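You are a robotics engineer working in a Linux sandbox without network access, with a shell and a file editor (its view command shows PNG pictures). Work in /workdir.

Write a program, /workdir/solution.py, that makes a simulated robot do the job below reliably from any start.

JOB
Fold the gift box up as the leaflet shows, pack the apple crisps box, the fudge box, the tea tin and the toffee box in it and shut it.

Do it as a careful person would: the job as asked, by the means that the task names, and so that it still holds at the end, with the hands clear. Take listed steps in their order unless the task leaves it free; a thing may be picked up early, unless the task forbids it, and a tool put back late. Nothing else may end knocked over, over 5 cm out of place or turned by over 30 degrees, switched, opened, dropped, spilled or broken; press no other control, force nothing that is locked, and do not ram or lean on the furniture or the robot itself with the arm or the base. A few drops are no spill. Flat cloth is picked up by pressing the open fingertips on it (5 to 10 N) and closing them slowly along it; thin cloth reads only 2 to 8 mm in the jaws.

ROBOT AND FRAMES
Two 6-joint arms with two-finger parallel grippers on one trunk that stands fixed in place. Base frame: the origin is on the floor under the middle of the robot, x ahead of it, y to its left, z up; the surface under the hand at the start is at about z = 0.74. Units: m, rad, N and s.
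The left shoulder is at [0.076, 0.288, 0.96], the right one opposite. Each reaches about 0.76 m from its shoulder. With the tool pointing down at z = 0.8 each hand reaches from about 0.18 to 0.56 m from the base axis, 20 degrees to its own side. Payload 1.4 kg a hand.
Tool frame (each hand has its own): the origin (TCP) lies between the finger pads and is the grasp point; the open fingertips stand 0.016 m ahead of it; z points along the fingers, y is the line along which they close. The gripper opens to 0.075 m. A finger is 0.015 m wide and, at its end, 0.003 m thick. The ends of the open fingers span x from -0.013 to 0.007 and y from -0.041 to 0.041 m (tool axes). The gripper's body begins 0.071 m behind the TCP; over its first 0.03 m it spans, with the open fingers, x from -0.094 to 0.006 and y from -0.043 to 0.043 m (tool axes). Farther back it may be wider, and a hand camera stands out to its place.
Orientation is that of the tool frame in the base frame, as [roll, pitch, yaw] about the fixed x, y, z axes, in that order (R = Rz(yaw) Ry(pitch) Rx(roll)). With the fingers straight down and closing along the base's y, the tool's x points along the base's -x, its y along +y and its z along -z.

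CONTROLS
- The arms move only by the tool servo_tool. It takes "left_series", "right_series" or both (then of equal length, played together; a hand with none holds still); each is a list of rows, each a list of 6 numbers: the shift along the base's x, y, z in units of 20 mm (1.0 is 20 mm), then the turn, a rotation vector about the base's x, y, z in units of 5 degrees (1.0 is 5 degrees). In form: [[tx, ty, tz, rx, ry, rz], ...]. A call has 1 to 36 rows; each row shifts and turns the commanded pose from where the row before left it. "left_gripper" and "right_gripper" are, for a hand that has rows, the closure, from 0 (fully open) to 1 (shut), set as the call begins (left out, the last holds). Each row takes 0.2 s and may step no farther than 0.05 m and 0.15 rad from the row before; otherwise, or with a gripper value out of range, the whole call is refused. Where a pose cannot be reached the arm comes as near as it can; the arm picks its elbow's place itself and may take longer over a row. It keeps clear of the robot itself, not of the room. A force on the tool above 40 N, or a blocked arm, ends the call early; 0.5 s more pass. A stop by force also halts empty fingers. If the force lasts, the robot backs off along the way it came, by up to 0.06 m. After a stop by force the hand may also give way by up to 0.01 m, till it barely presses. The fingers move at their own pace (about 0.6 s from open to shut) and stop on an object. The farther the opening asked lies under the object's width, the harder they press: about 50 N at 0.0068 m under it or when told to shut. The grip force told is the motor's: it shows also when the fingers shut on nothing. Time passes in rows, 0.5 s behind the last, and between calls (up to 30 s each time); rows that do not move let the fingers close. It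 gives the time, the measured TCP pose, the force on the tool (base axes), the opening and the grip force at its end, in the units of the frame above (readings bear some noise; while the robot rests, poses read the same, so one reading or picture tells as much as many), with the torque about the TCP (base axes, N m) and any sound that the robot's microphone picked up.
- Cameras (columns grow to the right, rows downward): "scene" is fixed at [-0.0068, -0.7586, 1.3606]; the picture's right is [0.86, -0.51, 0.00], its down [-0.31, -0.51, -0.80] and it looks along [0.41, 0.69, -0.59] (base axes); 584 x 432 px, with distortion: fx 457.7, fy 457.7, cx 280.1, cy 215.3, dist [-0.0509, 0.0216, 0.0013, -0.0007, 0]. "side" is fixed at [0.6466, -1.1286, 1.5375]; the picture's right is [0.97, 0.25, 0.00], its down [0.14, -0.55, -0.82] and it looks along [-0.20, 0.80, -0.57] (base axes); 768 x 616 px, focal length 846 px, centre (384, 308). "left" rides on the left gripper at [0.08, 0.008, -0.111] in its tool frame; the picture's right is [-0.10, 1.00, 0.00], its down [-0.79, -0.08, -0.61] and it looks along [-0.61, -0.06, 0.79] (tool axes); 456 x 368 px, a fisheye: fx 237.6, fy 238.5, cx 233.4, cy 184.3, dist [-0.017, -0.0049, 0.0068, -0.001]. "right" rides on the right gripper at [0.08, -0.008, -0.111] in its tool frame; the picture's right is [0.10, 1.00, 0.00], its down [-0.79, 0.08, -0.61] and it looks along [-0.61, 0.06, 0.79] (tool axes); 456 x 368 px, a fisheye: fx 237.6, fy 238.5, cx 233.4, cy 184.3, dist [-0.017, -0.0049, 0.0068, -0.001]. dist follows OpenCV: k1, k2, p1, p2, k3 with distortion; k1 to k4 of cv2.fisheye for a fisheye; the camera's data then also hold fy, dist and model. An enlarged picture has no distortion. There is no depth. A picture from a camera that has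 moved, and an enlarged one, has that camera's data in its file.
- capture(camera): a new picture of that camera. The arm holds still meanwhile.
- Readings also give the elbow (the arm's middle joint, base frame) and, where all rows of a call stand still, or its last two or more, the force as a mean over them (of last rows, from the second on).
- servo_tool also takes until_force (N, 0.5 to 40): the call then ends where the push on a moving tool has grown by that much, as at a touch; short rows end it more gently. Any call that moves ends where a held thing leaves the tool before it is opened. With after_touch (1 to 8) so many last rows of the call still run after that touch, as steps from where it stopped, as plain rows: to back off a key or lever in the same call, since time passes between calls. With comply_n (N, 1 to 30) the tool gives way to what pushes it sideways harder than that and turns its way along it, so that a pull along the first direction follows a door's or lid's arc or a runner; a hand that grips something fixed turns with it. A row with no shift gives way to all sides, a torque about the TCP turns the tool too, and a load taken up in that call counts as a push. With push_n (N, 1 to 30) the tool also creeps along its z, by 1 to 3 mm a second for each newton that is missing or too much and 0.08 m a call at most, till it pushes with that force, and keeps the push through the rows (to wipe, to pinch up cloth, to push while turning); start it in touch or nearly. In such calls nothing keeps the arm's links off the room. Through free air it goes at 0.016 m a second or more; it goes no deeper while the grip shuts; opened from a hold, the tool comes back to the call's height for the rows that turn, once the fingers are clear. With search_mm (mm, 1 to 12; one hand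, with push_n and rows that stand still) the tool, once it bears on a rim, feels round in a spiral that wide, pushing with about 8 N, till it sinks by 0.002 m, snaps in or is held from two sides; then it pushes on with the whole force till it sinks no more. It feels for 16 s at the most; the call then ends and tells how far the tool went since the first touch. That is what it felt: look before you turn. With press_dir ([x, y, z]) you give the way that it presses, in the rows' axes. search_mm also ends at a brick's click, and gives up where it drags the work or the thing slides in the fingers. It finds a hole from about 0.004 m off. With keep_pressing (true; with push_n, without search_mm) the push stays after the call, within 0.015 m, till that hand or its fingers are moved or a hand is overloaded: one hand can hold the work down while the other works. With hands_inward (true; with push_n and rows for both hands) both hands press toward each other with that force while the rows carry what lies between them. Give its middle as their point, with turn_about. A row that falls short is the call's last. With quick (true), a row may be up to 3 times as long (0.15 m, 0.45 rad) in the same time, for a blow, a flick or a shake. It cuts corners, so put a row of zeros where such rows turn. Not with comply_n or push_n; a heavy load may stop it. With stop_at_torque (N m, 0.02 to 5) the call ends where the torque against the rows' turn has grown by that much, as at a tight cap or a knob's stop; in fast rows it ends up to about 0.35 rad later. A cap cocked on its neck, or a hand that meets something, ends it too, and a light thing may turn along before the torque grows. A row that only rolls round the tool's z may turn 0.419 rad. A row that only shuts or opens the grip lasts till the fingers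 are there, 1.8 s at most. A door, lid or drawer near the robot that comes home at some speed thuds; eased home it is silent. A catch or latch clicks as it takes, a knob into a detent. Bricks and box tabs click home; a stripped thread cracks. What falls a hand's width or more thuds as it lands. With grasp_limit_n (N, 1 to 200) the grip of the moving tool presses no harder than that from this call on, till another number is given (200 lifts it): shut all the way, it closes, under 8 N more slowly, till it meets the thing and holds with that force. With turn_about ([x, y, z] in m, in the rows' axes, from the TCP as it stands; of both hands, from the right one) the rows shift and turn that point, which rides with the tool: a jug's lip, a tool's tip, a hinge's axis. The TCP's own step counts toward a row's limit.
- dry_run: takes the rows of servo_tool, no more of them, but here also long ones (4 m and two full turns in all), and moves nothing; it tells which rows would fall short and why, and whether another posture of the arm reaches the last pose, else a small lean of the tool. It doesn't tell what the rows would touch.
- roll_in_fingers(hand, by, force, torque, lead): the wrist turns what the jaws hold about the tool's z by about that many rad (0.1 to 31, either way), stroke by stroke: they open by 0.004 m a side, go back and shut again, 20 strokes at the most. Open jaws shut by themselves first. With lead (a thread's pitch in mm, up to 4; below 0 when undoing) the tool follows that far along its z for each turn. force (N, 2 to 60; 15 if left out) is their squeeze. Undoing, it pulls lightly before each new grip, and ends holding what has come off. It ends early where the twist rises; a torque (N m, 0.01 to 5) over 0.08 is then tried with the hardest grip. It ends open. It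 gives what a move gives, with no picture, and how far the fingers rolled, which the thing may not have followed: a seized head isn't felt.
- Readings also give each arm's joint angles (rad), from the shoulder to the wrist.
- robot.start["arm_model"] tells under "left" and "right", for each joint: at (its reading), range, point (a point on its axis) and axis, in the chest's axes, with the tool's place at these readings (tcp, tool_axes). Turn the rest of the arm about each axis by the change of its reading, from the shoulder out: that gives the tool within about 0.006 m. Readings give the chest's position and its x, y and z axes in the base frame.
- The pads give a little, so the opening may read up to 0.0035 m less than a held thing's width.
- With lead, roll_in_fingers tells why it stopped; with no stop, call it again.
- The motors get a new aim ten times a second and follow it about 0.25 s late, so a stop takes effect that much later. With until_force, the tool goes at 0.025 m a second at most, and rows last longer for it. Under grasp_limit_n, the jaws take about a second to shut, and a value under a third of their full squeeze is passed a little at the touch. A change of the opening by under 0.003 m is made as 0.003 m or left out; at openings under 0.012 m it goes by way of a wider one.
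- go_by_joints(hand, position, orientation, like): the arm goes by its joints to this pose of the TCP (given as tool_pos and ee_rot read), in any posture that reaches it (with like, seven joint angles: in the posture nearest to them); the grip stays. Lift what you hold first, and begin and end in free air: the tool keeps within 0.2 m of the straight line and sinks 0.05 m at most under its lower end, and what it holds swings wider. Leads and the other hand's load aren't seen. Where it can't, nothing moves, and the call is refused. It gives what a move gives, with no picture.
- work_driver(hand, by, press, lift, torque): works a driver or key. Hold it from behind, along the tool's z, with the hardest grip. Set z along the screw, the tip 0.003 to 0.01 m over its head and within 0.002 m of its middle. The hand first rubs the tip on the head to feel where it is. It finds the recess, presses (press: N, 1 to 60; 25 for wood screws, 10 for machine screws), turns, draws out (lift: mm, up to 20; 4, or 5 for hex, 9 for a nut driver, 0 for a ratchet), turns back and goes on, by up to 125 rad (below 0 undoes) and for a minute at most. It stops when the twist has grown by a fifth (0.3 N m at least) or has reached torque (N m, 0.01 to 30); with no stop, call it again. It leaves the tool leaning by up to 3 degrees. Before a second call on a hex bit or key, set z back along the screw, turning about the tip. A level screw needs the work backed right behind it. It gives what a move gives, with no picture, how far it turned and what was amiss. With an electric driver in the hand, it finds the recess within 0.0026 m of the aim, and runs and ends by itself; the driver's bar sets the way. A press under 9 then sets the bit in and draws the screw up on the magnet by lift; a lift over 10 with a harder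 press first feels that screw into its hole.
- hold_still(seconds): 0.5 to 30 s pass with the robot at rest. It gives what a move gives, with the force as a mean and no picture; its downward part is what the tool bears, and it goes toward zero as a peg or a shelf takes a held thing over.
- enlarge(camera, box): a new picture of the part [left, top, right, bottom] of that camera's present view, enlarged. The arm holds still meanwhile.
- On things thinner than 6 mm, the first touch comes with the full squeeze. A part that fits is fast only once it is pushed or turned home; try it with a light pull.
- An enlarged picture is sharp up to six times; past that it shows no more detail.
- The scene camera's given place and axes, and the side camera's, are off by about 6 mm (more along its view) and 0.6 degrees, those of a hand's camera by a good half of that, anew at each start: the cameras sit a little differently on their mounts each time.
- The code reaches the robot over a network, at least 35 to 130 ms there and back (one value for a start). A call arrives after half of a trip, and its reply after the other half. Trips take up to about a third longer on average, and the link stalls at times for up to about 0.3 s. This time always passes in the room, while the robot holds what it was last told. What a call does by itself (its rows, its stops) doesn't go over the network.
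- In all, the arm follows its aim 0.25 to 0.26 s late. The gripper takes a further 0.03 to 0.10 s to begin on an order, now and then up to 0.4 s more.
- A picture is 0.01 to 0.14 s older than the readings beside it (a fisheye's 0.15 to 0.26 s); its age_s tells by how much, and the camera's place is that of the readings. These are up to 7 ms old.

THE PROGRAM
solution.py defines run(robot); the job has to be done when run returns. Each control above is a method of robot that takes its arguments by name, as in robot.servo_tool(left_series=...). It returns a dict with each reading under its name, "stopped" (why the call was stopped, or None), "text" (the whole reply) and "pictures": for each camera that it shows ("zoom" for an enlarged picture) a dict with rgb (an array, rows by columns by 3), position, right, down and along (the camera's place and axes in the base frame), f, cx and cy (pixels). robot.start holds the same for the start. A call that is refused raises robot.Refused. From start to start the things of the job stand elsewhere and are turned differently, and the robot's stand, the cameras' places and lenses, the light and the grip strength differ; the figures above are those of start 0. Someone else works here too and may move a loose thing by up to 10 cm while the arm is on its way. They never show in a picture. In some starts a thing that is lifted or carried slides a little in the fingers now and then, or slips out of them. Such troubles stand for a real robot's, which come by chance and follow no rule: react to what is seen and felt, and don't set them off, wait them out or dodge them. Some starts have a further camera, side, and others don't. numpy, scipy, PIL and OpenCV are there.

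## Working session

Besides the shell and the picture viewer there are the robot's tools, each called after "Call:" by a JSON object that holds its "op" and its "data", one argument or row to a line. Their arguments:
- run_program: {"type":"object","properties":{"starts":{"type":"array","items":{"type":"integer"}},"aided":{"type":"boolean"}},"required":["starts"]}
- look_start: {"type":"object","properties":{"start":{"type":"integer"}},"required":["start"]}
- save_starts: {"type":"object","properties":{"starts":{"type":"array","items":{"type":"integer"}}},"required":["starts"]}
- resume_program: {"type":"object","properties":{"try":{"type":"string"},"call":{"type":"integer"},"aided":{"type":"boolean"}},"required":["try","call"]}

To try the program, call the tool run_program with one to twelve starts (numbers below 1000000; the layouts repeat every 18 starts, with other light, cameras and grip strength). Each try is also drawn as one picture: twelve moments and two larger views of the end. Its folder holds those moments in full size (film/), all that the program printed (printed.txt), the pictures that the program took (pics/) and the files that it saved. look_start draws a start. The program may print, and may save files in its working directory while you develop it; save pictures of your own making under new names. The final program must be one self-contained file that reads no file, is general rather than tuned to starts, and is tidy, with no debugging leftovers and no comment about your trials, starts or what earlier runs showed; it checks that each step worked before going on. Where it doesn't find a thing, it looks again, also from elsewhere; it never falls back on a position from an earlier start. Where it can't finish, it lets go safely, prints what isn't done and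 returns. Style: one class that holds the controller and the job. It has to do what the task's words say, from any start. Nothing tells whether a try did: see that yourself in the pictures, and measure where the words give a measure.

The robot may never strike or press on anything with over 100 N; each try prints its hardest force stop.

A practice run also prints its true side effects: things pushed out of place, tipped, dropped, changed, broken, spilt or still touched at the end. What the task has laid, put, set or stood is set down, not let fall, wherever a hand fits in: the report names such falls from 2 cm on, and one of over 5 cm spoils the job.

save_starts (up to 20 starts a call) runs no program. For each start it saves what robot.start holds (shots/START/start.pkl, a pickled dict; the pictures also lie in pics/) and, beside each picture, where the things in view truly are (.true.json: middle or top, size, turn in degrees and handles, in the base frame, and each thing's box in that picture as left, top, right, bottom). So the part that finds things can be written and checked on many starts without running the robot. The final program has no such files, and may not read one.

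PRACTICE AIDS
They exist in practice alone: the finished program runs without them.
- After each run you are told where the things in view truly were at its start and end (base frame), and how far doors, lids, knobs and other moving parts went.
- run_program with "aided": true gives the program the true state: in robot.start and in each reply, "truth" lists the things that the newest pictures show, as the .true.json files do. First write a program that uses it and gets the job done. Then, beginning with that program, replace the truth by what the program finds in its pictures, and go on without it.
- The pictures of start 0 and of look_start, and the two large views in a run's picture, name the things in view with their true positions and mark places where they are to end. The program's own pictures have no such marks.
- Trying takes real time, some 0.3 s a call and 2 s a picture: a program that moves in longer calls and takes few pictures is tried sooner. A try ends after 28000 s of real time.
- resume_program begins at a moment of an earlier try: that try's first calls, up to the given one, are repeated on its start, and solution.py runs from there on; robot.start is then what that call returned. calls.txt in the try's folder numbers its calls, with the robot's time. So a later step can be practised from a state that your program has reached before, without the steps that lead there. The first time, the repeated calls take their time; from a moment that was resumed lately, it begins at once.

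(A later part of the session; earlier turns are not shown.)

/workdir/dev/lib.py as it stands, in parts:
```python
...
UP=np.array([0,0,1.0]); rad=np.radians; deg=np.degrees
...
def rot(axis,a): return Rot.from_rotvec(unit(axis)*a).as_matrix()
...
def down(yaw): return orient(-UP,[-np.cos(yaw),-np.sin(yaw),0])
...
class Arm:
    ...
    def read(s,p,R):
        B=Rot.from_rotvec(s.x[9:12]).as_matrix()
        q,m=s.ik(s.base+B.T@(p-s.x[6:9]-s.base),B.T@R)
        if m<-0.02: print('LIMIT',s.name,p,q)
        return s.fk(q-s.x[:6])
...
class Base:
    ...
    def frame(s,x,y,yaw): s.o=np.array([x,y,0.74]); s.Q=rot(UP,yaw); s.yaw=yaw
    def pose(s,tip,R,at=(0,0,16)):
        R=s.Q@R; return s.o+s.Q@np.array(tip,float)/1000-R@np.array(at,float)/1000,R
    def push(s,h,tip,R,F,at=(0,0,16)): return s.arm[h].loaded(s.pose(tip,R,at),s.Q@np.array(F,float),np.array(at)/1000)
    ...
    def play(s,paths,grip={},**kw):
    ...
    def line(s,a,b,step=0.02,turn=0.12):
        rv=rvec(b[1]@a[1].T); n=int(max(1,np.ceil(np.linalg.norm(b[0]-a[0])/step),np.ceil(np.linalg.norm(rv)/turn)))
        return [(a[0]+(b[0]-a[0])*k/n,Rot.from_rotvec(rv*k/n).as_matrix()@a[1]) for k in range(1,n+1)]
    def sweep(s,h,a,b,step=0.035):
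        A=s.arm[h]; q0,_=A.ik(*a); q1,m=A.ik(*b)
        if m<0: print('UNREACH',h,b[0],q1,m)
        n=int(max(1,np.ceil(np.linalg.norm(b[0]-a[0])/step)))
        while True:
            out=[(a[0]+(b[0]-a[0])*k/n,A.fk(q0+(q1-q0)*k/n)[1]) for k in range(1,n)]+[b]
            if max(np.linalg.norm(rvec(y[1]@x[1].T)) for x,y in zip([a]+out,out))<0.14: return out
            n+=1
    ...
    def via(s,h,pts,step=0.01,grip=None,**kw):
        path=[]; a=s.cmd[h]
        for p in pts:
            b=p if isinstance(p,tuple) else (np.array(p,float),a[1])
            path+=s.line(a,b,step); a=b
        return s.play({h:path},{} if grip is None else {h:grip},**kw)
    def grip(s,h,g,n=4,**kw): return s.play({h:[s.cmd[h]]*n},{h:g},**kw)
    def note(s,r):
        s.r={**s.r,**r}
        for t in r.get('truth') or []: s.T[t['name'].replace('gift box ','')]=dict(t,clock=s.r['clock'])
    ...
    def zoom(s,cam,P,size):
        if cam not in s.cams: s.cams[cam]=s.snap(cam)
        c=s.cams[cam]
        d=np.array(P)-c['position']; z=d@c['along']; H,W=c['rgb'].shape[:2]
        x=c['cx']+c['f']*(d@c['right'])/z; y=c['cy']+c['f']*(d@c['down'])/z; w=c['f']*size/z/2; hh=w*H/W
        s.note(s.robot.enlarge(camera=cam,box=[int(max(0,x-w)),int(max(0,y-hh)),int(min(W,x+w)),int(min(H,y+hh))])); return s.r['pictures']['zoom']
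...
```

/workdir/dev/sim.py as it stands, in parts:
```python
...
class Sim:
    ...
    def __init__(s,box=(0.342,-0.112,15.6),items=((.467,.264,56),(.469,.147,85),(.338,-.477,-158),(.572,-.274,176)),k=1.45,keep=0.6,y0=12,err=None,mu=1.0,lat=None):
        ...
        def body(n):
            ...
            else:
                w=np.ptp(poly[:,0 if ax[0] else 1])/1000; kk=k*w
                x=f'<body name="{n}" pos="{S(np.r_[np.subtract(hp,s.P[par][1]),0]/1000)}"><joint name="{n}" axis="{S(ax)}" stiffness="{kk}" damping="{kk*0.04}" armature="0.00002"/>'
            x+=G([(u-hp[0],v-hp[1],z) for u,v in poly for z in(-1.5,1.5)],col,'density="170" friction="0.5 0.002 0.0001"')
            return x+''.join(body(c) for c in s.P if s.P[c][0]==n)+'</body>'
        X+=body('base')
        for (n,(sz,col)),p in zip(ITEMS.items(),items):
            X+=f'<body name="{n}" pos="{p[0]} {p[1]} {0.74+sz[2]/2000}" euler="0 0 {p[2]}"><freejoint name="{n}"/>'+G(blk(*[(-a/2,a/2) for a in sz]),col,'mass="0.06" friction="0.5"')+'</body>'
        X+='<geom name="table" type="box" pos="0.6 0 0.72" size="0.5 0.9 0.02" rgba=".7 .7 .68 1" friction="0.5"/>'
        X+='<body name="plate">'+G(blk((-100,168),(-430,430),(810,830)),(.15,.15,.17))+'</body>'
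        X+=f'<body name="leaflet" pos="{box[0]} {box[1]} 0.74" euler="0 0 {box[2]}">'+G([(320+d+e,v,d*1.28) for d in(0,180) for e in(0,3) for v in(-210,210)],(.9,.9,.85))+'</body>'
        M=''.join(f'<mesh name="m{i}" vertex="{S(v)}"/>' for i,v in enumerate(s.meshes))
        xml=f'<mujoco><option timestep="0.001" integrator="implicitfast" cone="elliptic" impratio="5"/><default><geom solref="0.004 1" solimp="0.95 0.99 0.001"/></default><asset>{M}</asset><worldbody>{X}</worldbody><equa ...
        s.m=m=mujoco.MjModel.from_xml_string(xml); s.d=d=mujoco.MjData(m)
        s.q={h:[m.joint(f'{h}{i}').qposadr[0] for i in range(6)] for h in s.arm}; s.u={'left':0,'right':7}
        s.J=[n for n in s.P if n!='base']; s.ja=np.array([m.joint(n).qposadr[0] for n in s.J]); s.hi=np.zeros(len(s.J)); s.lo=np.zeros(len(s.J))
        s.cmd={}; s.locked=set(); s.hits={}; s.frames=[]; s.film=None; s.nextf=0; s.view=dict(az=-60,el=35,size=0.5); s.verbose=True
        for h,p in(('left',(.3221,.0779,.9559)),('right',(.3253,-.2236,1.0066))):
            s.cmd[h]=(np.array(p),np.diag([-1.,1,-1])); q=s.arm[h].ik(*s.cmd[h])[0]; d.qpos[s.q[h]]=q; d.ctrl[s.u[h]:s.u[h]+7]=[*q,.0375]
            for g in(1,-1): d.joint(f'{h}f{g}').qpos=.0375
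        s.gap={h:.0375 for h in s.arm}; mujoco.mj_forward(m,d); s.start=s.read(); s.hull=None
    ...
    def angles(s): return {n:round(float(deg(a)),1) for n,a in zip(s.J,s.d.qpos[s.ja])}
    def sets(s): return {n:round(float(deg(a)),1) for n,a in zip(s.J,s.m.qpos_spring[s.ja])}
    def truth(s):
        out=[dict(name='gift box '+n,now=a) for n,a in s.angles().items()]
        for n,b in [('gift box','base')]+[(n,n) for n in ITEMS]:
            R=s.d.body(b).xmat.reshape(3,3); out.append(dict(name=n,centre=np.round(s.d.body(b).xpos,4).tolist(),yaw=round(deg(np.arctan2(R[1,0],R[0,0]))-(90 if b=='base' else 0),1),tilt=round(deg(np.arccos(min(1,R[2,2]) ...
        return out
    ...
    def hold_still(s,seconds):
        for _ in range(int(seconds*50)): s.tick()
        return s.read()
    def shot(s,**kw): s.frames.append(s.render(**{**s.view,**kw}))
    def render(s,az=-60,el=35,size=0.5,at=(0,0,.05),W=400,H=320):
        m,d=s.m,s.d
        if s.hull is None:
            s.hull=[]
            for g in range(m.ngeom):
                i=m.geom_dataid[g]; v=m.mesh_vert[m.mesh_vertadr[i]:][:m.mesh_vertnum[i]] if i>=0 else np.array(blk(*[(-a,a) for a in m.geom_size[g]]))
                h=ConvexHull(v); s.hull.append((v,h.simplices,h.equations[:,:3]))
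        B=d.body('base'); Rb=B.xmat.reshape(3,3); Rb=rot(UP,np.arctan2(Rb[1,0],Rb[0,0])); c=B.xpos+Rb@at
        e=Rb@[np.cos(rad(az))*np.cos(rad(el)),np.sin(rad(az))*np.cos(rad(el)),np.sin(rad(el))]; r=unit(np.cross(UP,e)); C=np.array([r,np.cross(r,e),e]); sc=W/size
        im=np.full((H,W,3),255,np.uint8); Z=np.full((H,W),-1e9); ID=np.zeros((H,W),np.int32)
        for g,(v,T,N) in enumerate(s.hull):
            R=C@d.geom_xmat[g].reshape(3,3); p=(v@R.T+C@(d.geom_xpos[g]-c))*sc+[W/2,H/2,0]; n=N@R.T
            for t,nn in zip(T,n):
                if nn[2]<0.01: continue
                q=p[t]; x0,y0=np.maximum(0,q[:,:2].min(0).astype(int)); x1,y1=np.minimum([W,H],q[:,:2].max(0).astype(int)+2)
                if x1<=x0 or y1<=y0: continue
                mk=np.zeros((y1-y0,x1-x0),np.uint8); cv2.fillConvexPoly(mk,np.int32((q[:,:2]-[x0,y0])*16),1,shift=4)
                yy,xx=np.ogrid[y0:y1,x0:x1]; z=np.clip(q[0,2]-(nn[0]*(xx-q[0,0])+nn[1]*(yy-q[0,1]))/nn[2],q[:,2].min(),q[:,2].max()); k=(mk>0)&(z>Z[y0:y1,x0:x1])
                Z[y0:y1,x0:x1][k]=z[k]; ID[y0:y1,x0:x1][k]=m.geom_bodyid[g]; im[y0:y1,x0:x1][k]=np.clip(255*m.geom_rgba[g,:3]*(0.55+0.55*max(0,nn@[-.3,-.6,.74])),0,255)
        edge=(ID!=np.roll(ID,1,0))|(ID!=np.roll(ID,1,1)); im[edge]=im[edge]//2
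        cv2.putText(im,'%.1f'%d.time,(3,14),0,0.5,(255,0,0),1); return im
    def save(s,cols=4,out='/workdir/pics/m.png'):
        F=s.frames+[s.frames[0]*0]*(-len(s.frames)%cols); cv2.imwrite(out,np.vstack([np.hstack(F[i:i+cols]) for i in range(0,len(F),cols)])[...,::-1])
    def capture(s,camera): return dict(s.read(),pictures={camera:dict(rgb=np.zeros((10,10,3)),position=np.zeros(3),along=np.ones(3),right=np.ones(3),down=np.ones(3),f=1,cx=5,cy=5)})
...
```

View /workdir/pics/m2.png

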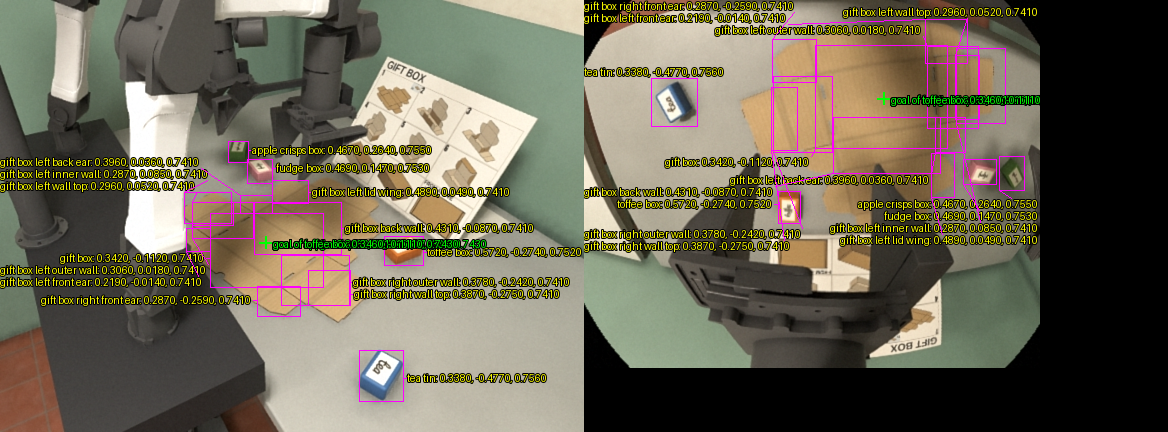

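```bash
cd /workdir; cat >> dev/sim.py <<'EOF'
    def preset(s,**sets):
        for n,a in sets.items():
            for k in([n] if n in s.J else ['left '+n,'right '+n]): i=s.m.joint(k).qposadr[0]; s.d.qpos[i]=s.m.qpos_spring[i]=rad(a)
        mujoco.mj_forward(s.m,s.d); s.hold_still(1); s.start=s.read()
    def show(s,tag=''):
        A=s.angles(); b=s.truth()[16]; ab=lambda n:''.join(w[0] for w in n.split()) if n!='lid' else n
        print('%.1f'%s.d.time,tag,' '.join(f'{ab(n)}={a:.0f}' for n,a in A.items() if abs(a)>2),'| box',np.round(np.array(b['centre'][:2])*1000).tolist(),round(b['yaw']+90,1),b['tilt'])
FAR=((.6,.5,0),(.5,.5,0),(.6,-.5,0),(.5,-.5,0))
EOF
cat > dev/job.py <<'EOF'
def sin(a): return np.sin(rad(a))
def cos(a): return np.cos(rad(a))
MID=np.array([0,0,16.]); OTHER={'left':'right','right':'left'}; SIDE={'left':1,'right':-1}
def tilt(body,back=0,side=0):
    """body side toward azimuth body; top leaned toward the lid by back, then toward +v by side (deg)"""
    return rot([1,0,0],rad(-side))@rot([0,1,0],rad(back))@down(rad(body))
def pad(R,toward,gap=75):
    """tip of the finger that lies toward a direction"""
    return np.array([0,np.sign(R[:,1]@toward)*gap/2,16])
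class Job(Base):
    def look(s,tag='',at=(0,0,30),size=0.35):
        if hasattr(s.robot,'show'): s.robot.show(tag); s.robot.shot(); return
        s.zoom('side',s.o+s.Q@np.array(at,float)/1000,size); b=s.T['gift box']; ab=lambda n:''.join(w[0] for w in n.split()) if n!='lid' else n
        print(s.r['clock'],tag,' '.join(f"{ab(k)}={t['now']:.0f}" for k,t in s.T.items() if 'now' in t and t['clock']==s.r['clock'] and abs(t['now'])>2),'| box',b['centre'],b['yaw']+90,b['tilt'])
    def reframe(s):
        s.note(s.robot.capture(camera='scene')); b=s.T['gift box']; s.frame(*b['centre'][:2],rad(b['yaw']+90))
    def above(s,h,tip,R,at=MID,clear=60,grip=None):
        p,Rw=s.pose(tip,R,at); a=s.cmd[h]; b=(p+UP*clear/1000,Rw); path=[]
        if a[0][2]<b[0][2]: a=(np.r_[a[0][:2],b[0][2]],a[1]); path+=s.line(s.cmd[h],a,0.03)
        c=(np.r_[b[0][:2],a[0][2]],Rw); path+=s.sweep(h,a,c)
        if c[0][2]>b[0][2]: path+=s.line(c,b,0.03)
        s.play({h:path},{} if grip is None else {h:grip})
    def away(s,h,up=60):
        g=SIDE[h]; a=s.cmd[h]; b=(a[0]+UP*up/1000,a[1]); s.play({h:s.line(a,b)+s.sweep(h,b,(np.array([0.33,0.33*g,0.93]),down(0)))})
    def hold_wall(s,h):
        """pinch the back ear, raise the back wall by it and press it on the base"""
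        g=SIDE[h]; a0=s.back
        def at(a): return np.array([61.5+40*cos(a)-32*sin(a),100*g,1.5+40*sin(a)+32*cos(a)])
        def R(a): return tilt(0,back=s.lean0+(s.lean1-s.lean0)*(a-a0)/(92-a0),side=0)
        s.above(h,at(a0),R(a0),grip=0.5); s.via(h,[s.pose(at(a0),R(a0))]); s.grip(h,1,n=6,grasp_limit_n=25); s.look('pinched')
        s.via(h,[s.pose(at(a),R(a)) for a in np.linspace(a0,92,12)]+[s.push(h,at(92),R(92),[0,0,-12])]*3); s.look('held')
    def lift_side(s,h):
        g=SIDE[h]; U=s.U; R=tilt(0,back=s.lb,side=5*g); at=pad(R,[0,g,0]); P=lambda w,z:[U,w*g,z]; F=lambda w,z:[0,w*g,z]
        s.above(h,P(245,2),R,at,grip=0)
        s.via(h,[s.pose(P(245,2),R,at)]*2+[s.push(h,P(245,0),R,F(0,-1),at)]*2+[s.push(h,P(233.5,0),R,F(0,-1),at)]+[s.push(h,P(233.5,0),R,F(-5,-1),at)]*3)
        path=[]
        for t in np.linspace(0,1,24):
            a1,a2=80*t,150*t; w=103+66*cos(a1)+64*cos(a2); z=66*sin(a1)+64*sin(a2); d=min(1,t*3)*8; N=4*max(0,1-t*2.5)
            path.append(s.push(h,P(w-d*cos(a2),z-d*sin(a2)),R,F(-N*cos(a2)-1.5*sin(a2),-N*sin(a2)+1.5*cos(a2)),at))
        for k in range(3): s.via(h,path[k*8:k*8+8],step=0.008); s.look('curl')
        s.via(h,[s.pose(P(150,110),R,at),s.pose(P(230,110),R,at)]); s.look('free')
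EOF
cat > /tmp/t.py <<'EOF'
import sys,time; sys.path.insert(0,'/workdir/dev')
from sim import *
from lib import *
exec(open('/workdir/dev/job.py').read())
r=Sim(box=(.40,0,0),items=FAR); r.m.body('leaflet').pos[0]+=0.0; r.preset(**{'front wall':88,'front ear':80,'back ear':88,'back wall':48}); r.view=dict(az=-150,el=25,size=0.55,at=(0,0,.1))
s=Job(r); s.reframe(); s.back=45; s.lean0=-20; s.lean1=-45; s.U=0; s.lb=-15
s.away('right'); s.away('left')
s.hold_wall('left'); s.lift_side('right'); r.shot(az=180,el=5); r.shot(az=-90,el=5)
print(r.hits); r.save()
EOF
cd /tmp; python3 t.py
```

```text
LIMIT right [ 0.3253 -0.2236  1.0366] [ 0.2419  0.2039  1.1347  1.803  -0.      0.2419]
LIMIT right [ 0.3253 -0.2236  1.0516] [ 0.2419  0.2207  1.0525  1.8685 -0.      0.2419]
LIMIT right [ 0.3253 -0.2236  1.0666] [ 0.2419  0.2426  0.9621  1.9369 -0.      0.2419]
LIMIT right [ 0.3262 -0.2449  1.0393] [ 0.1756  0.1923  1.1377  1.8115 -0.      0.1756]
LIMIT left [0.3221 0.0779 1.0159] [-0.6271  0.4414  0.9007  1.7995  0.     -0.6271]
12.3 pinched fw=88 bw=43 lid=-3 lbe=90 lfe=80 rbe=88 rfe=80 | box [400.0, 0.0] 0.0 0.1
17.2 held fw=88 bw=77 lbe=89 lfe=80 rbe=88 rfe=80 | box [396.0, -2.0] 1.4 0.1
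26.7 curl fw=90 bw=92 lid=-7 lbe=84 lfe=76 low=2 rbe=88 rfe=80 rlw=18 | box [402.0, 8.0] 6.7 2.3
30.4 curl fw=91 bw=92 lid=-3 lbe=81 lfe=71 low=2 rbe=88 rfe=80 rlw=8 | box [404.0, 4.0] 10.1 2.3
34.1 curl fw=88 bw=86 lbe=79 lfe=76 rbe=88 rfe=80 rlw=8 | box [405.0, 2.0] 10.8 0.1
38.2 free fw=89 bw=85 lbe=79 lfe=75 rbe=88 rfe=80 rlw=8 | box [401.0, -7.0] 10.5 0.1
{('limit', 'right'): (1.0, [0.18, 0.19, 1.14, 1.81, 0.0, 0.18]), ('limit', 'left'): (3.3, [-0.63, 0.44, 0.9, 1.8, -0.0, -0.63])}
```

View /workdir/pics/m.png

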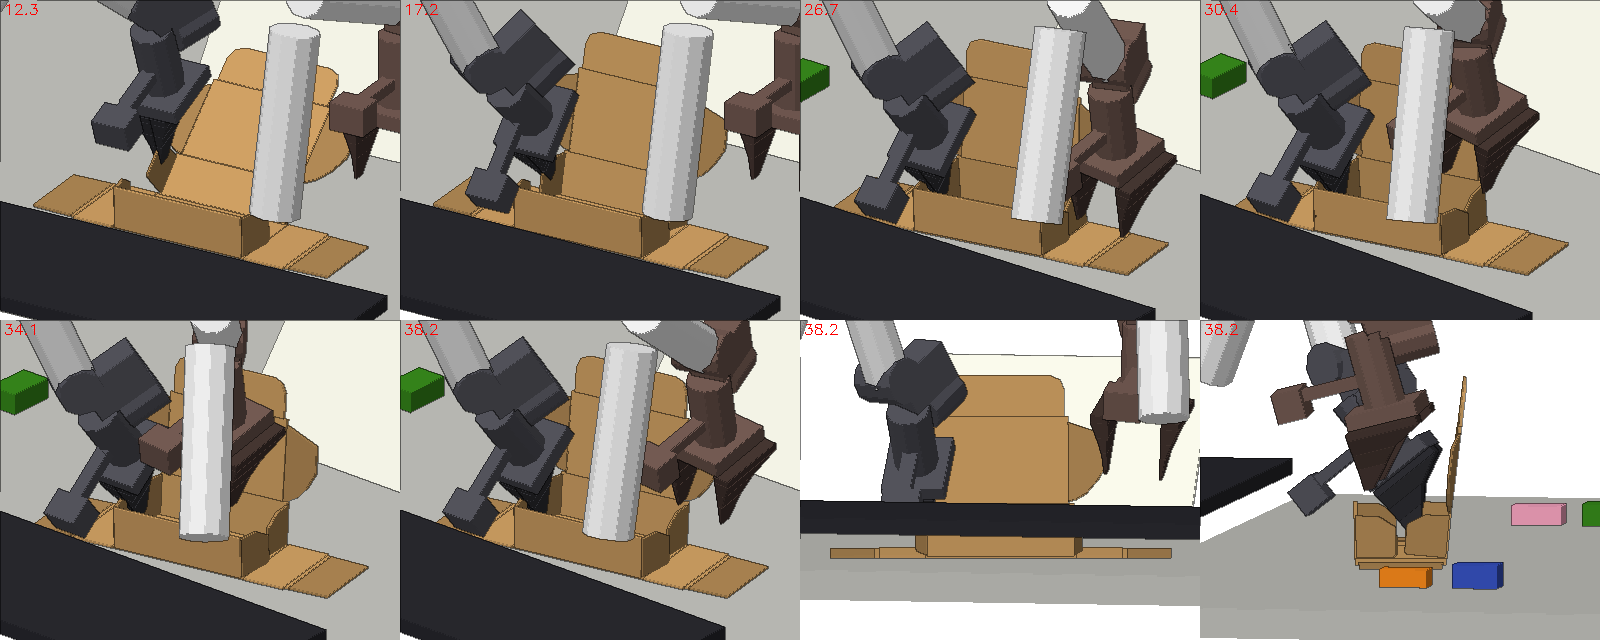

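```bash
cd /workdir; python3 - <<'EOF'
s=open('dev/job.py').read()
s=s[:s.index('    def away')]+'''    def away(s,h,up=60):
        g=SIDE[h]; a=s.cmd[h]; b=(np.r_[a[0][:2],max(a[0][2],min(0.93,a[0][2]+up/1000))],a[1]); s.play({h:s.line(a,b)+s.sweep(h,b,(np.array([0.33,0.33*g,0.93]),down(0)))})
    def hold(s,h,tip,R,F=(0,0,-15),clear=90):
        s.above(h,tip,R,grip=1,clear=clear); s.via(h,[s.pose(np.add(tip,[0,0,10]),R)]+[s.pose(tip,R)]*2+[s.push(h,tip,R,F)]*3,step=0.015,grasp_limit_n=200)
    def unhold(s,h,tip,R,up=90):
        s.via(h,[s.pose(tip,R)]*2+[s.pose(np.add(tip,[0,0,up]),R)],step=0.015)
    def hold_wall(s,h):
        """pinch the back ear, raise the back wall by it and press it on the base"""
        g=SIDE[h]; a0=s.back
        def at(a): return np.array([61.5+30*cos(a)-34*sin(a),100*g,1.5+30*sin(a)+34*cos(a)])
        def R(a): return tilt(0,back=-(a-45))
        s.above(h,at(a0),R(a0),grip=0.5); s.via(h,[s.pose(at(a0),R(a0))]*3); s.grip(h,1,n=6,grasp_limit_n=200); s.look('pinched')
        s.via(h,[s.push(h,at(a),R(a),[0,0,-2]) for a in np.linspace(a0,92,12)]+[s.push(h,at(92),R(92),[0,0,-14])]*3); s.look('held')
    def lift_side(s,h):
        g=SIDE[h]; U=s.U; R=tilt(0,back=s.lb,side=5*g); at=pad(R,[0,g,0]); P=lambda w,z:[U,w*g,z]; F=lambda w,z:[0,w*g,z]
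        s.above(h,P(245,2),R,at,grip=0)
        s.via(h,[s.pose(P(245,2),R,at)]*2+[s.push(h,P(245,0),R,F(0,-1),at)]*2+[s.push(h,P(233.5,0),R,F(0,-1),at)]+[s.push(h,P(233.5,0),R,F(-5,-1),at)]*3)
        path=[]
        for t in np.linspace(0,1,24):
            a1,a2=s.a1*t,s.a2*t; w=103+66*cos(a1)+64*cos(a2); z=66*sin(a1)+64*sin(a2); d=np.clip(t*3-1,0,1)*10; N=4*max(0,1-t*2)
            path.append(s.push(h,P(w-d*cos(a2),z-d*sin(a2)),R,F(-N*cos(a2)-1.5*sin(a2),-N*sin(a2)+1.5*cos(a2)),at))
        for k in range(3): s.via(h,path[k*8:k*8+8],step=0.008); s.look('curl')
        s.via(h,[s.pose(P(150,125),R,at),s.pose(P(230,125),R,at)]); s.look('free')
'''
open('dev/job.py','w').write(s)
EOF
cat > /tmp/t.py <<'EOF'
import sys,time; sys.path.insert(0,'/workdir/dev')
from sim import *
from lib import *
exec(open('/workdir/dev/job.py').read())
r=Sim(box=(.40,0,0),items=FAR); r.preset(**{'front wall':88,'front ear':80,'back ear':88,'back wall':48}); r.view=dict(az=-175,el=15,size=0.55,at=(0,0,.1))
s=Job(r); s.reframe(); s.back=43; s.U=0; s.lb=0; s.a1=60; s.a2=130
s.away('right'); s.away('left')
H=([0,50,4],tilt(0,back=-5,side=20)); s.hold('left',*H); s.lift_side('right'); s.unhold('left',*H); print(r.sets()); s.away('right')
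s.hold_wall('left'); r.shot(az=90,el=5); r.shot(az=-90,el=5)
print(r.hits); r.save()
EOF
cd /tmp; python3 t.py
```

```text
20.3 curl fw=88 bw=44 lid=-3 lbe=88 lfe=80 rbe=88 rfe=80 | box [401.0, 3.0] 0.5 0.1
23.8 curl fw=88 bw=44 lid=-3 lbe=88 lfe=80 rbe=88 rfe=80 | box [401.0, 3.0] 0.6 0.1
25.9 curl fw=88 bw=44 lid=-3 lbe=88 lfe=80 rbe=88 rfe=80 | box [401.0, 4.0] 0.7 0.1
29.6 free fw=88 bw=44 lid=-3 lbe=88 lfe=80 rbe=88 rfe=80 | box [402.0, 4.0] 0.9 0.1
{'front wall': 88.0, 'back wall': 48.0, 'lid': 0.0, 'lid flap': 0.0, 'left back ear': 88.0, 'left front ear': 80.0, 'left outer wall': 0.0, 'left wall top': 0.0, 'left inner wall': 0.0, 'left lid wing': 0.0, 'right back ear': 88.0, 'right front ear': 80.0, 'right outer wall': 0.0, 'right wall top': 2.1, 'right inner wall': 1.1, 'right lid wing': 0.0}
39.7 pinched fw=88 bw=44 lid=-3 lbe=90 lfe=80 rbe=88 rfe=80 | box [402.0, -0.0] 0.2 0.2
44.6 held fw=88 bw=92 lbe=89 lfe=80 rbe=88 rfe=80 | box [399.0, -1.0] 1.0 0.1
{}
```

View /workdir/pics/m.png

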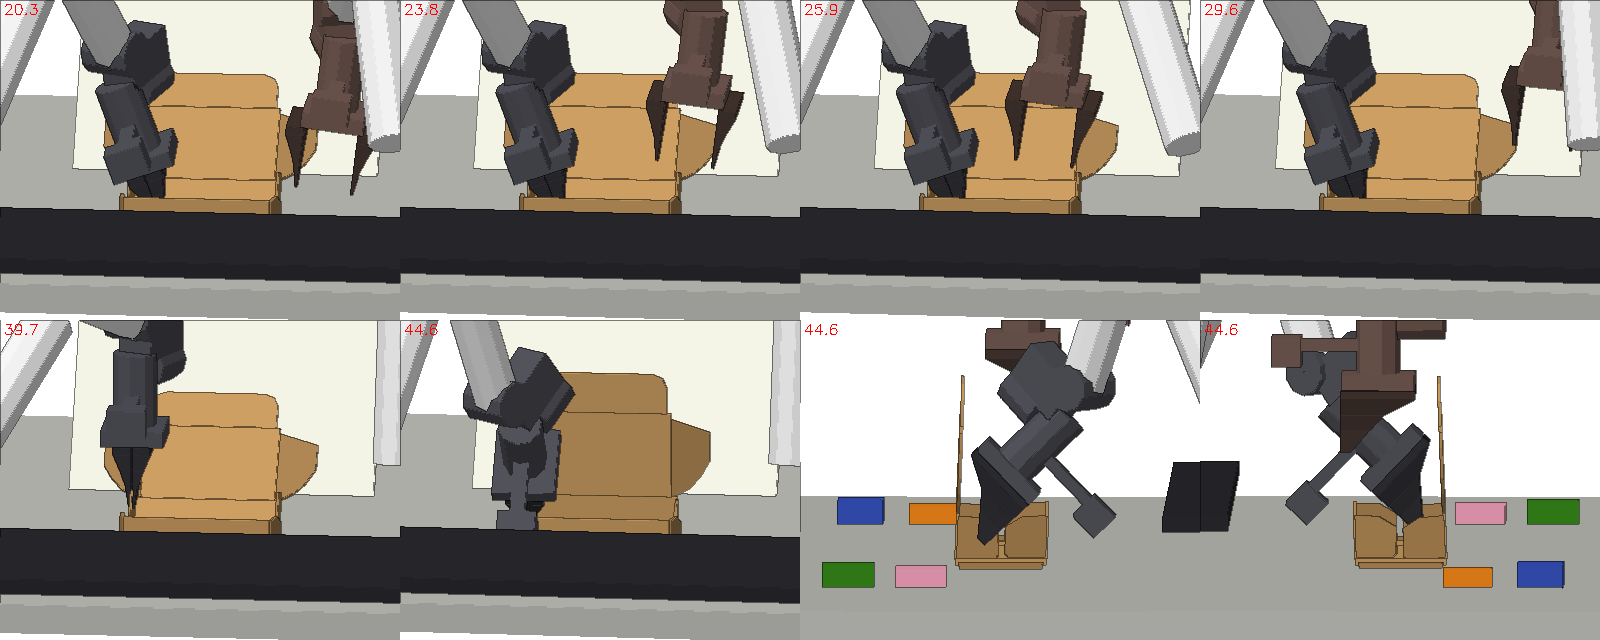

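```bash
cd /workdir; python3 - <<'EOF'
s=open('dev/job.py').read()
s=s[:s.index('    def lift_side')]+'''    def lift_side(s,h):
        g=SIDE[h]; U=-15; R=lambda l:tilt(0,back=-5,side=l*g); at=pad(R(5),[0,g,0]); P=lambda w,z:[U,w*g,z]; F=lambda w,z:[0,w*g,z]
        s.above(h,P(245,2),R(5),at,grip=0)
        s.via(h,[s.pose(P(245,2),R(5),at)]*2+[s.push(h,P(245,0),R(5),F(0,-1),at)]*2+[s.push(h,P(233.5,0),R(5),F(0,-1),at)]+[s.push(h,P(233.5,0),R(5),F(-5,-1),at)]*3)
        way=[(233,10,5,-5,0),(230,25,8,-5,0),(222,45,15,-4,0),(205,65,25,-3,0),(180,80,30,-2,0),(150,92,30,-1.5,0),(120,92,25,-1.5,-1),(95,85,20,-1,-1.5),(85,80,15,-1,-2)]
        path=[s.push(h,P(w,z),R(l),F(fw,fz),at) for w,z,l,fw,fz in way]
        for k in range(3): s.via(h,path[k*3:k*3+3],step=0.006); s.look('curl')
        s.via(h,[s.pose(P(110,110),R(15),at),s.pose(P(150,130),R(15),at),s.pose(P(200,130),R(15),at)]); s.look('free')
    def roll_side(s,h):
        g=SIDE[h]; U=-20; R=lambda l:tilt(0,back=-15,side=l*g); P=lambda w,z:[U,w*g,z]; F=lambda w,z:[0,w*g,z]; at=pad(R(0),[0,-g,0])
        s.above(h,P(200,75),R(40),at,grip=0); s.via(h,[s.pose(P(200,75),R(40),at)])
        way=[(170,78,40,-1,0),(140,88,40,-1,0),(110,88,40,-1.5,-1),(85,78,40,-1.5,-1.5),(70,62,35,-1,-2),(66,48,30,-1,-2.5),(66,38,25,-1,-3)]
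        path=[s.push(h,P(w,z),R(l),F(fw,fz),at) for w,z,l,fw,fz in way]
        s.via(h,path[:3],step=0.008); s.look('roll'); s.via(h,path[3:5],step=0.008); s.look('roll'); s.via(h,path[5:],step=0.008); s.look('roll')
        for gap,w,z,l in((55,70,34,15),(35,79,32,8),(20,89,30,3),(0,100,30,0)):
            s.via(h,[s.push(h,P(w,z),R(l),F(0,-2),pad(R(0),[0,-g,0],gap))]*2,grip=1-gap/75); s.look('close')
        s.grip(h,1); s.look('shut')
'''
open('dev/job.py','w').write(s)
EOF
cat > /tmp/t.py <<'EOF'
import sys,time; sys.path.insert(0,'/workdir/dev')
from sim import *
from lib import *
exec(open('/workdir/dev/job.py').read())
r=Sim(box=(.40,0,0),items=FAR); r.preset(**{'front wall':88,'front ear':80,'back ear':88,'back wall':48}); r.view=dict(az=-170,el=25,size=0.35,at=(0,-.1,.07))
r.m.geom_rgba[r.m.geom_bodyid==r.m.body('right1').id,3]=0
s=Job(r); s.reframe(); s.back=43
s.away('right'); s.away('left')
H=([0,50,4],tilt(0,back=-5,side=20)); s.hold('left',*H); s.lift_side('right'); s.unhold('left',*H); s.away('right')
s.hold_wall('left'); s.roll_side('right')
print(r.hits); r.save(5)
EOF
sed -i "s/            R=C@d.geom_xmat\[g\]/            if m.body(m.geom_bodyid[g]).name in ('left1','right1','plate'): continue\n            R=C@d.geom_xmat[g]/; s/W=400,H=320/W=320,H=260/" dev/sim.py
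cd /tmp; python3 t.py
```

```text
19.5 curl fw=88 bw=44 lid=-3 lbe=88 lfe=80 rbe=88 rfe=80 rwt=21 riw=23 | box [401.0, 3.0] 0.3 0.0
23.0 curl fw=88 bw=44 lid=-3 lbe=88 lfe=80 rbe=88 rfe=80 rwt=8 riw=8 | box [401.0, 4.0] 0.4 0.1
26.3 curl fw=88 bw=44 lid=-3 lbe=88 lfe=80 rbe=88 rfe=80 rwt=8 riw=8 | box [401.0, 4.0] 0.6 0.0
29.8 free fw=88 bw=44 lid=-3 lbe=88 lfe=80 rbe=88 rfe=80 rwt=8 riw=8 | box [402.0, 4.0] 0.8 0.0
39.7 pinched fw=88 bw=44 lid=-2 lbe=90 lfe=80 rbe=88 rfe=80 rwt=8 riw=8 | box [402.0, -0.0] 0.2 0.2
44.6 held fw=88 bw=92 lbe=90 lfe=80 rbe=88 rfe=80 rwt=8 riw=8 | box [399.0, 1.0] 0.5 0.1
51.7 roll fw=92 bw=92 lbe=86 lfe=71 rbe=88 rfe=80 rwt=8 riw=8 | box [402.0, -2.0] 3.7 0.1
53.6 roll fw=92 bw=92 lbe=85 lfe=68 rbe=88 rfe=80 rwt=8 riw=8 | box [402.0, -2.0] 4.3 0.1
54.7 roll fw=92 bw=92 lbe=85 lfe=67 rbe=88 rfe=80 rwt=8 riw=8 | box [404.0, -1.0] 5.3 0.1
55.8 close fw=92 bw=92 lbe=84 lfe=65 rbe=88 rfe=80 rwt=8 riw=8 | box [406.0, 1.0] 6.6 0.1
56.7 close fw=92 bw=92 lbe=84 lfe=64 rbe=88 rfe=80 rwt=8 riw=8 | box [407.0, 2.0] 7.2 0.1
57.6 close fw=92 bw=92 lbe=84 lfe=63 rbe=88 rfe=80 rwt=8 riw=8 | box [407.0, 2.0] 7.4 0.1
58.5 close fw=92 bw=92 lbe=84 lfe=61 rbe=88 rfe=83 rwt=8 riw=8 | box [406.0, 2.0] 6.9 0.1
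59.8 shut fw=92 bw=92 lbe=84 lfe=60 rbe=88 rfe=83 rwt=8 riw=8 | box [406.0, 2.0] 6.7 0.1
{}
```

View /workdir/pics/m.png

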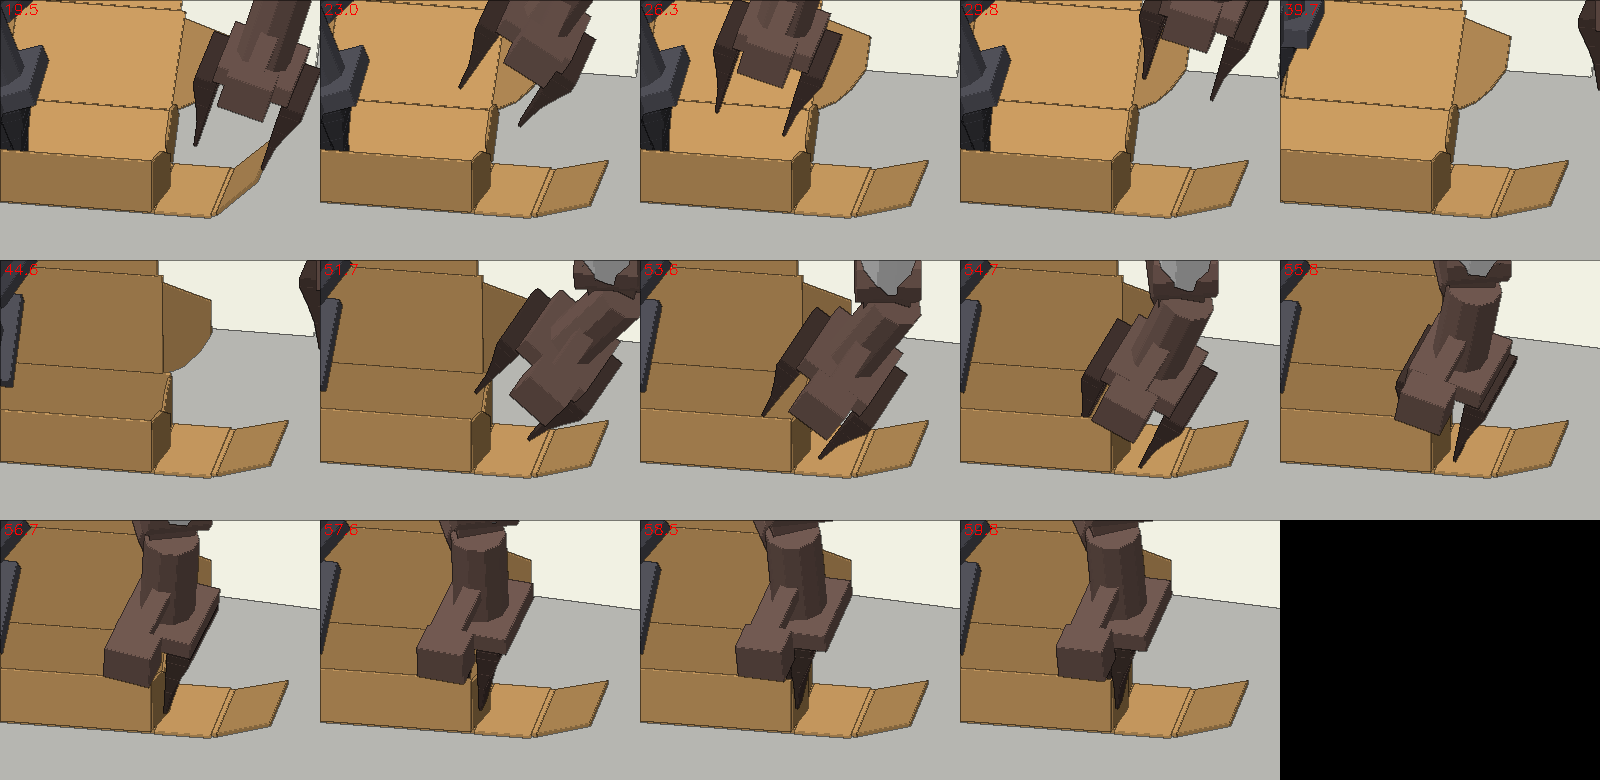

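```bash
cd /workdir; python3 - <<'EOF'
s=open('dev/job.py').read()
s=s[:s.index('    def lift_side')]+'''    def crease(s,h,hinge,out,length,top,R,r=42,N=5):
        """lift a flat panel by the friction of one pad on its edge and fold it over to the angle top"""
        out=np.array(out,float); at=pad(R,out); P=lambda a,r:np.r_[hinge,0]+r*(out*cos(a)+UP*sin(a)); F=lambda a,n,t:-n*(out*cos(a)+UP*sin(a))+t*(UP*cos(a)-out*sin(a))
        s.above(h,P(0,length+11)+2*UP,R,at,grip=0)
        s.via(h,[s.pose(P(0,length+11)+2*UP,R,at)]*2+[s.push(h,P(0,length+11),R,-UP,at)]*2+[s.push(h,P(0,length),R,-UP,at)]+[s.push(h,P(0,length),R,-UP-N*out,at)]*3)
        s.via(h,[s.push(h,P(a,length),R,F(a,N-1,1.5),at) for a in range(0,61,4)],step=0.006); s.look('up')
        s.via(h,[s.push(h,P(a,length+(r-length)*min(1,(a-60)/25)),R,F(a,0,2.5),at) for a in np.arange(65,top+1,5)]+[s.push(h,P(top,r),R,F(top,0,2.5),at)]*3,step=0.006); s.look('over')
        s.via(h,[s.pose(P(a,r+6)+5*out,R,at) for a in np.arange(top,60,-10)]+[s.pose(P(45,length+25),R,at),s.pose(P(45,length+25)+40*UP,R,at)]); s.look('free')
    def roll_side(s,h):
        g=SIDE[h]; U=-15; R=lambda l:tilt(0,back=-15,side=l*g); P=lambda w,z:[U,w*g,z]; F=lambda w,z:[0,w*g,z]; at=lambda gap:pad(R(0),[0,g,0],gap)
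        s.above(h,P(235,8),R(55),at(75),grip=0); s.via(h,[s.pose(P(235,8),R(55),at(75))])
        way=[(188,8,55,0,0),(182,25,55,-.5,1),(160,40,55,-1,1.5),(135,45,55,-2,1),(108,48,55,-3,0)]
        path=[s.push(h,P(w,z),R(l),F(fw,fz),at(75)) for w,z,l,fw,fz in way]
        s.via(h,path[:2],step=0.008); s.look('roll'); s.via(h,path[2:3],step=0.008); s.look('roll'); s.via(h,path[3:],step=0.008); s.look('roll')
        for gap,w,z,l,fw,fz in((60,106,48,45,-2,-1),(55,106,42,30,-2,-1),(45,106,35,20,-1,-2),(30,106,30,10,-1,-2),(10,105,28,0,-1,-2)):
            s.via(h,[s.push(h,P(w,z),R(l),F(fw,fz),at(gap))]*2,grip=1-gap/75); s.look('close')
        s.grip(h,1); s.look('shut')
'''
open('dev/job.py','w').write(s)
EOF
cat > /tmp/t.py <<'EOF'
import sys,time; sys.path.insert(0,'/workdir/dev')
from sim import *
from lib import *
exec(open('/workdir/dev/job.py').read())
r=Sim(box=(.40,0,0),items=FAR); r.preset(**{'front wall':88,'front ear':80,'back ear':88,'back wall':48}); r.view=dict(az=-170,el=15,size=0.3,at=(0,-.12,.07))
s=Job(r); s.reframe(); s.back=43
s.away('right'); s.away('left')
H=([0,50,4],tilt(0,back=-5,side=20)); s.hold('left',*H); s.crease('right',[-10,-171],[0,-1,0],62.5,100,tilt(0,side=-5)); s.unhold('left',*H); s.away('right')
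s.hold_wall('left'); s.roll_side('right')
print(r.hits); r.save(5)
EOF
cd /tmp; python3 t.py
```

```text
20.7 up fw=88 bw=44 lid=-3 lbe=88 lfe=80 rbe=88 rfe=80 rwt=22 riw=32 | box [401.0, 4.0] 0.3 0.1
24.2 over fw=88 bw=44 lid=-3 lbe=88 lfe=80 rbe=88 rfe=80 rwt=9 riw=15 | box [401.0, 4.0] 0.4 0.1
27.7 free fw=88 bw=44 lid=-3 lbe=88 lfe=80 rbe=88 rfe=80 rwt=9 riw=15 | box [401.0, 5.0] 0.5 0.1
38.0 pinched fw=88 bw=44 lid=-2 lbe=90 lfe=80 rbe=88 rfe=80 rwt=9 riw=15 | box [402.0, 2.0] 0.0 0.2
42.9 held fw=88 bw=92 lbe=90 lfe=80 rbe=88 rfe=80 rwt=9 riw=15 | box [399.0, 2.0] 0.0 0.1
49.6 roll fw=91 bw=92 lbe=86 lfe=72 rbe=88 rfe=81 row=12 rwt=14 riw=18 | box [402.0, -2.0] 3.9 0.1
50.9 roll fw=90 bw=92 lbe=85 lfe=70 rbe=88 rfe=85 row=37 rwt=11 riw=15 | box [403.0, -0.0] 5.1 0.1
53.0 roll fw=90 bw=92 lbe=86 lfe=67 rbe=90 rfe=89 row=80 rwt=-24 | box [406.0, 6.0] 6.2 0.1
54.1 close fw=90 bw=92 lbe=86 lfe=66 rbe=90 rfe=89 row=75 rwt=-17 riw=6 | box [405.0, 7.0] 6.0 0.1
55.4 close fw=90 bw=92 lbe=87 lfe=64 rbe=90 rfe=89 row=79 rwt=-13 riw=12 | box [406.0, 8.0] 6.0 0.0
56.5 close fw=90 bw=92 lbe=87 lfe=62 rbe=89 rfe=89 row=72 riw=21 | box [406.0, 10.0] 6.2 0.1
57.6 close fw=90 bw=92 lbe=87 lfe=61 rbe=90 rfe=89 row=75 riw=22 | box [406.0, 11.0] 6.5 0.1
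58.7 close fw=90 bw=92 lbe=87 lfe=59 rbe=90 rfe=90 row=88 rwt=-10 riw=14 rlw=-3 | box [406.0, 12.0] 6.2 0.1
60.0 shut fw=90 bw=92 lbe=88 lfe=56 rbe=92 rfe=90 row=90 rlw=-3 | box [407.0, 10.0] 5.3 0.1
{('right inner wall', 'right5'): (54.3, np.float64(19.1)), ('lid flap', 'right3'): (58.2, np.float64(0.1))}
```

View /workdir/pics/m.png

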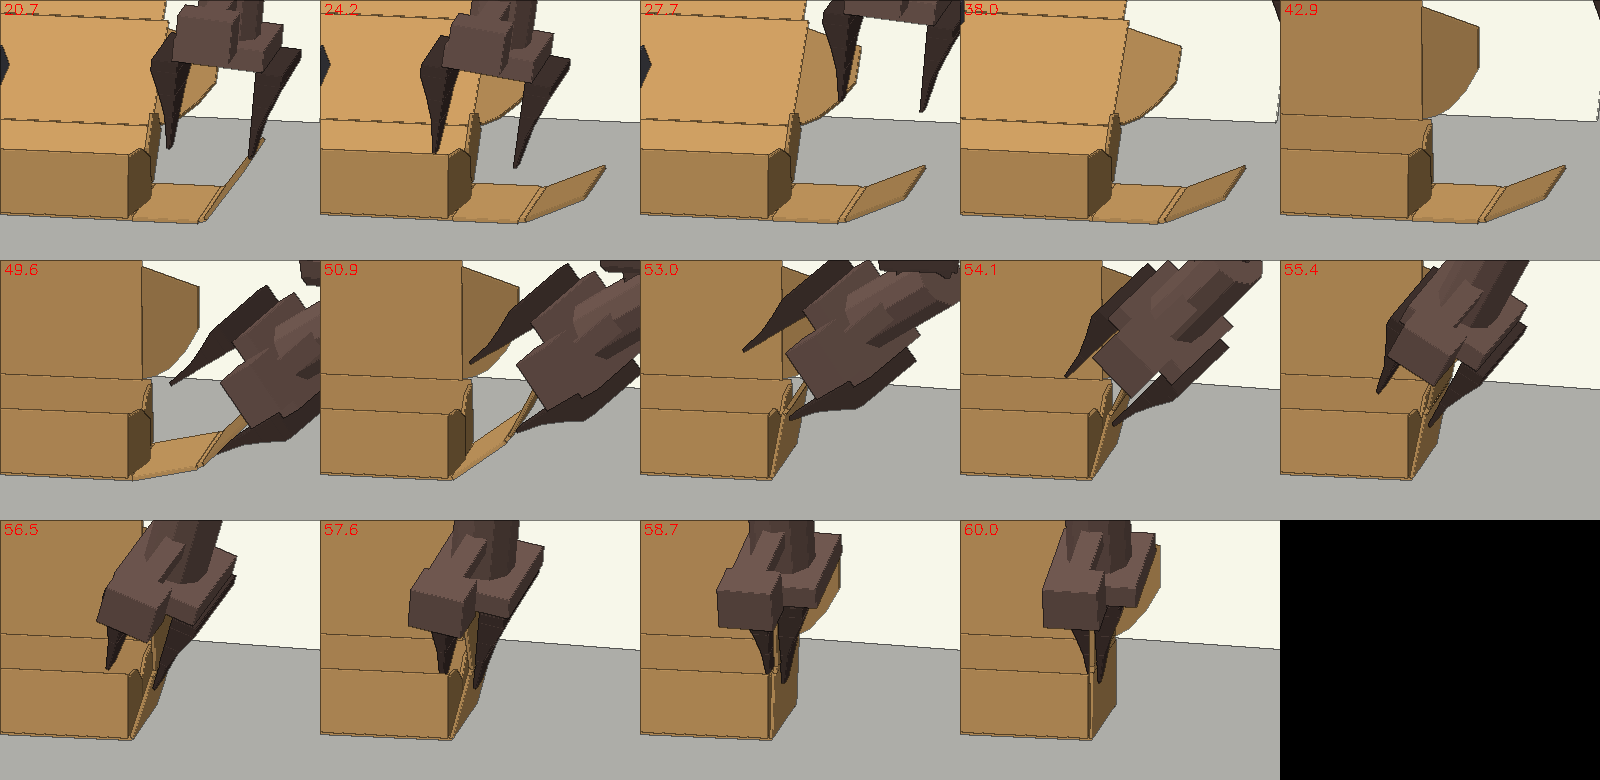

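```bash
cd /workdir; python3 - <<'EOF'
s=open('dev/job.py').read()
a=s.index("        s.via(h,[s.push(h,P(a,length+(r-length)"); b=s.index("    def roll_side")
s=s[:a]+'''        s.via(h,[s.pose(P(55,length)+8*out,R,at),s.pose(P(30,length+20),R,at),s.pose(P(3,length+14),R,at),s.pose(P(5,length),R,at)],step=0.012)
        s.via(h,[s.push(h,P(a,r+(length-r)*max(0,1-a/45)),R,F(a,0,1+a/100),at) for a in np.arange(10,top+1,5)]+[s.push(h,P(top,r),R,F(top,0,2.5),at)]*3,step=0.008); s.look('over')
        s.via(h,[s.pose(P(a,r+6)+5*out,R,at) for a in np.arange(top,60,-10)]+[s.pose(P(45,length+25),R,at),s.pose(P(45,length+25)+40*UP,R,at)]); s.look('free')
'''+s[b:]
open('dev/job.py','w').write(s)
s=open('dev/sim.py').read()
s=s.replace('<geom name="table" type="box" pos="0.6 0 0.72" size="0.5 0.9 0.02"','<geom name="table" type="plane" pos="0.6 0 0.74" size="0.5 0.9 0.0001"')
s=s.replace('impratio="5"/>','impratio="10" noslip_iterations="2"><flag multiccd="enable"/></option>')
open('dev/sim.py','w').write(s)
EOF
cd /tmp; time python3 t.py
```

```text
20.7 up fw=88 bw=44 lid=-3 lbe=87 lfe=80 rbe=88 rfe=80 rwt=24 riw=32 | box [397.0, 2.0] -1.3 0.0
28.7 over fw=88 bw=44 lid=-3 lbe=87 lfe=80 rbe=88 rfe=80 rwt=53 riw=50 | box [397.0, 1.0] -1.4 0.0
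32.2 free fw=88 bw=44 lid=-3 lbe=87 lfe=80 rbe=88 rfe=80 rwt=24 riw=23 | box [397.0, 1.0] -1.3 0.0
42.5 pinched fw=88 bw=44 lid=-3 lbe=90 lfe=80 rbe=88 rfe=80 rwt=24 riw=23 | box [400.0, -1.0] 0.3 0.0
47.4 held fw=88 bw=92 lbe=89 lfe=80 rbe=88 rfe=80 rwt=24 riw=23 | box [400.0, -1.0] 0.7 0.1
54.1 roll fw=88 bw=92 lbe=88 lfe=80 rbe=88 rfe=80 row=9 rwt=29 riw=26 | box [398.0, -4.0] 1.3 0.1
55.4 roll fw=88 bw=92 lbe=87 lfe=80 rbe=88 rfe=80 row=24 rwt=55 riw=43 | box [399.0, -4.0] 2.1 0.1
57.5 roll fw=88 bw=92 lbe=86 lfe=80 rbe=90 rfe=89 row=79 rwt=71 riw=44 | box [402.0, -5.0] 2.7 0.0
58.6 close fw=88 bw=92 lbe=87 lfe=80 rbe=90 rfe=89 row=79 rwt=73 riw=47 | box [403.0, -4.0] 2.5 0.0
59.9 close fw=88 bw=92 lbe=87 lfe=80 rbe=90 rfe=89 row=78 rwt=70 riw=51 | box [408.0, -3.0] 3.3 0.1
61.0 close fw=88 bw=91 lbe=87 lfe=80 rbe=90 rfe=90 row=86 rwt=80 riw=64 | box [405.0, -3.0] 3.4 0.0
62.1 close fw=88 bw=92 lbe=86 lfe=80 low=2 rbe=90 rfe=90 row=87 rwt=83 riw=67 | box [405.0, -4.0] 3.9 0.0
63.2 close fw=88 bw=92 lid=-4 lbe=86 lfe=80 rbe=90 rfe=90 row=87 rwt=82 riw=72 | box [404.0, -4.0] 3.8 0.1
64.5 shut fw=88 bw=92 lid=-4 lbe=86 lfe=80 rbe=90 rfe=90 row=87 rwt=80 riw=70 | box [403.0, -5.0] 3.8 0.0
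{('lid flap', 'right3'): (61.4, np.float64(6.5))}
real	0m12.098s
user	0m12.064s
sys	0m0.105s
```

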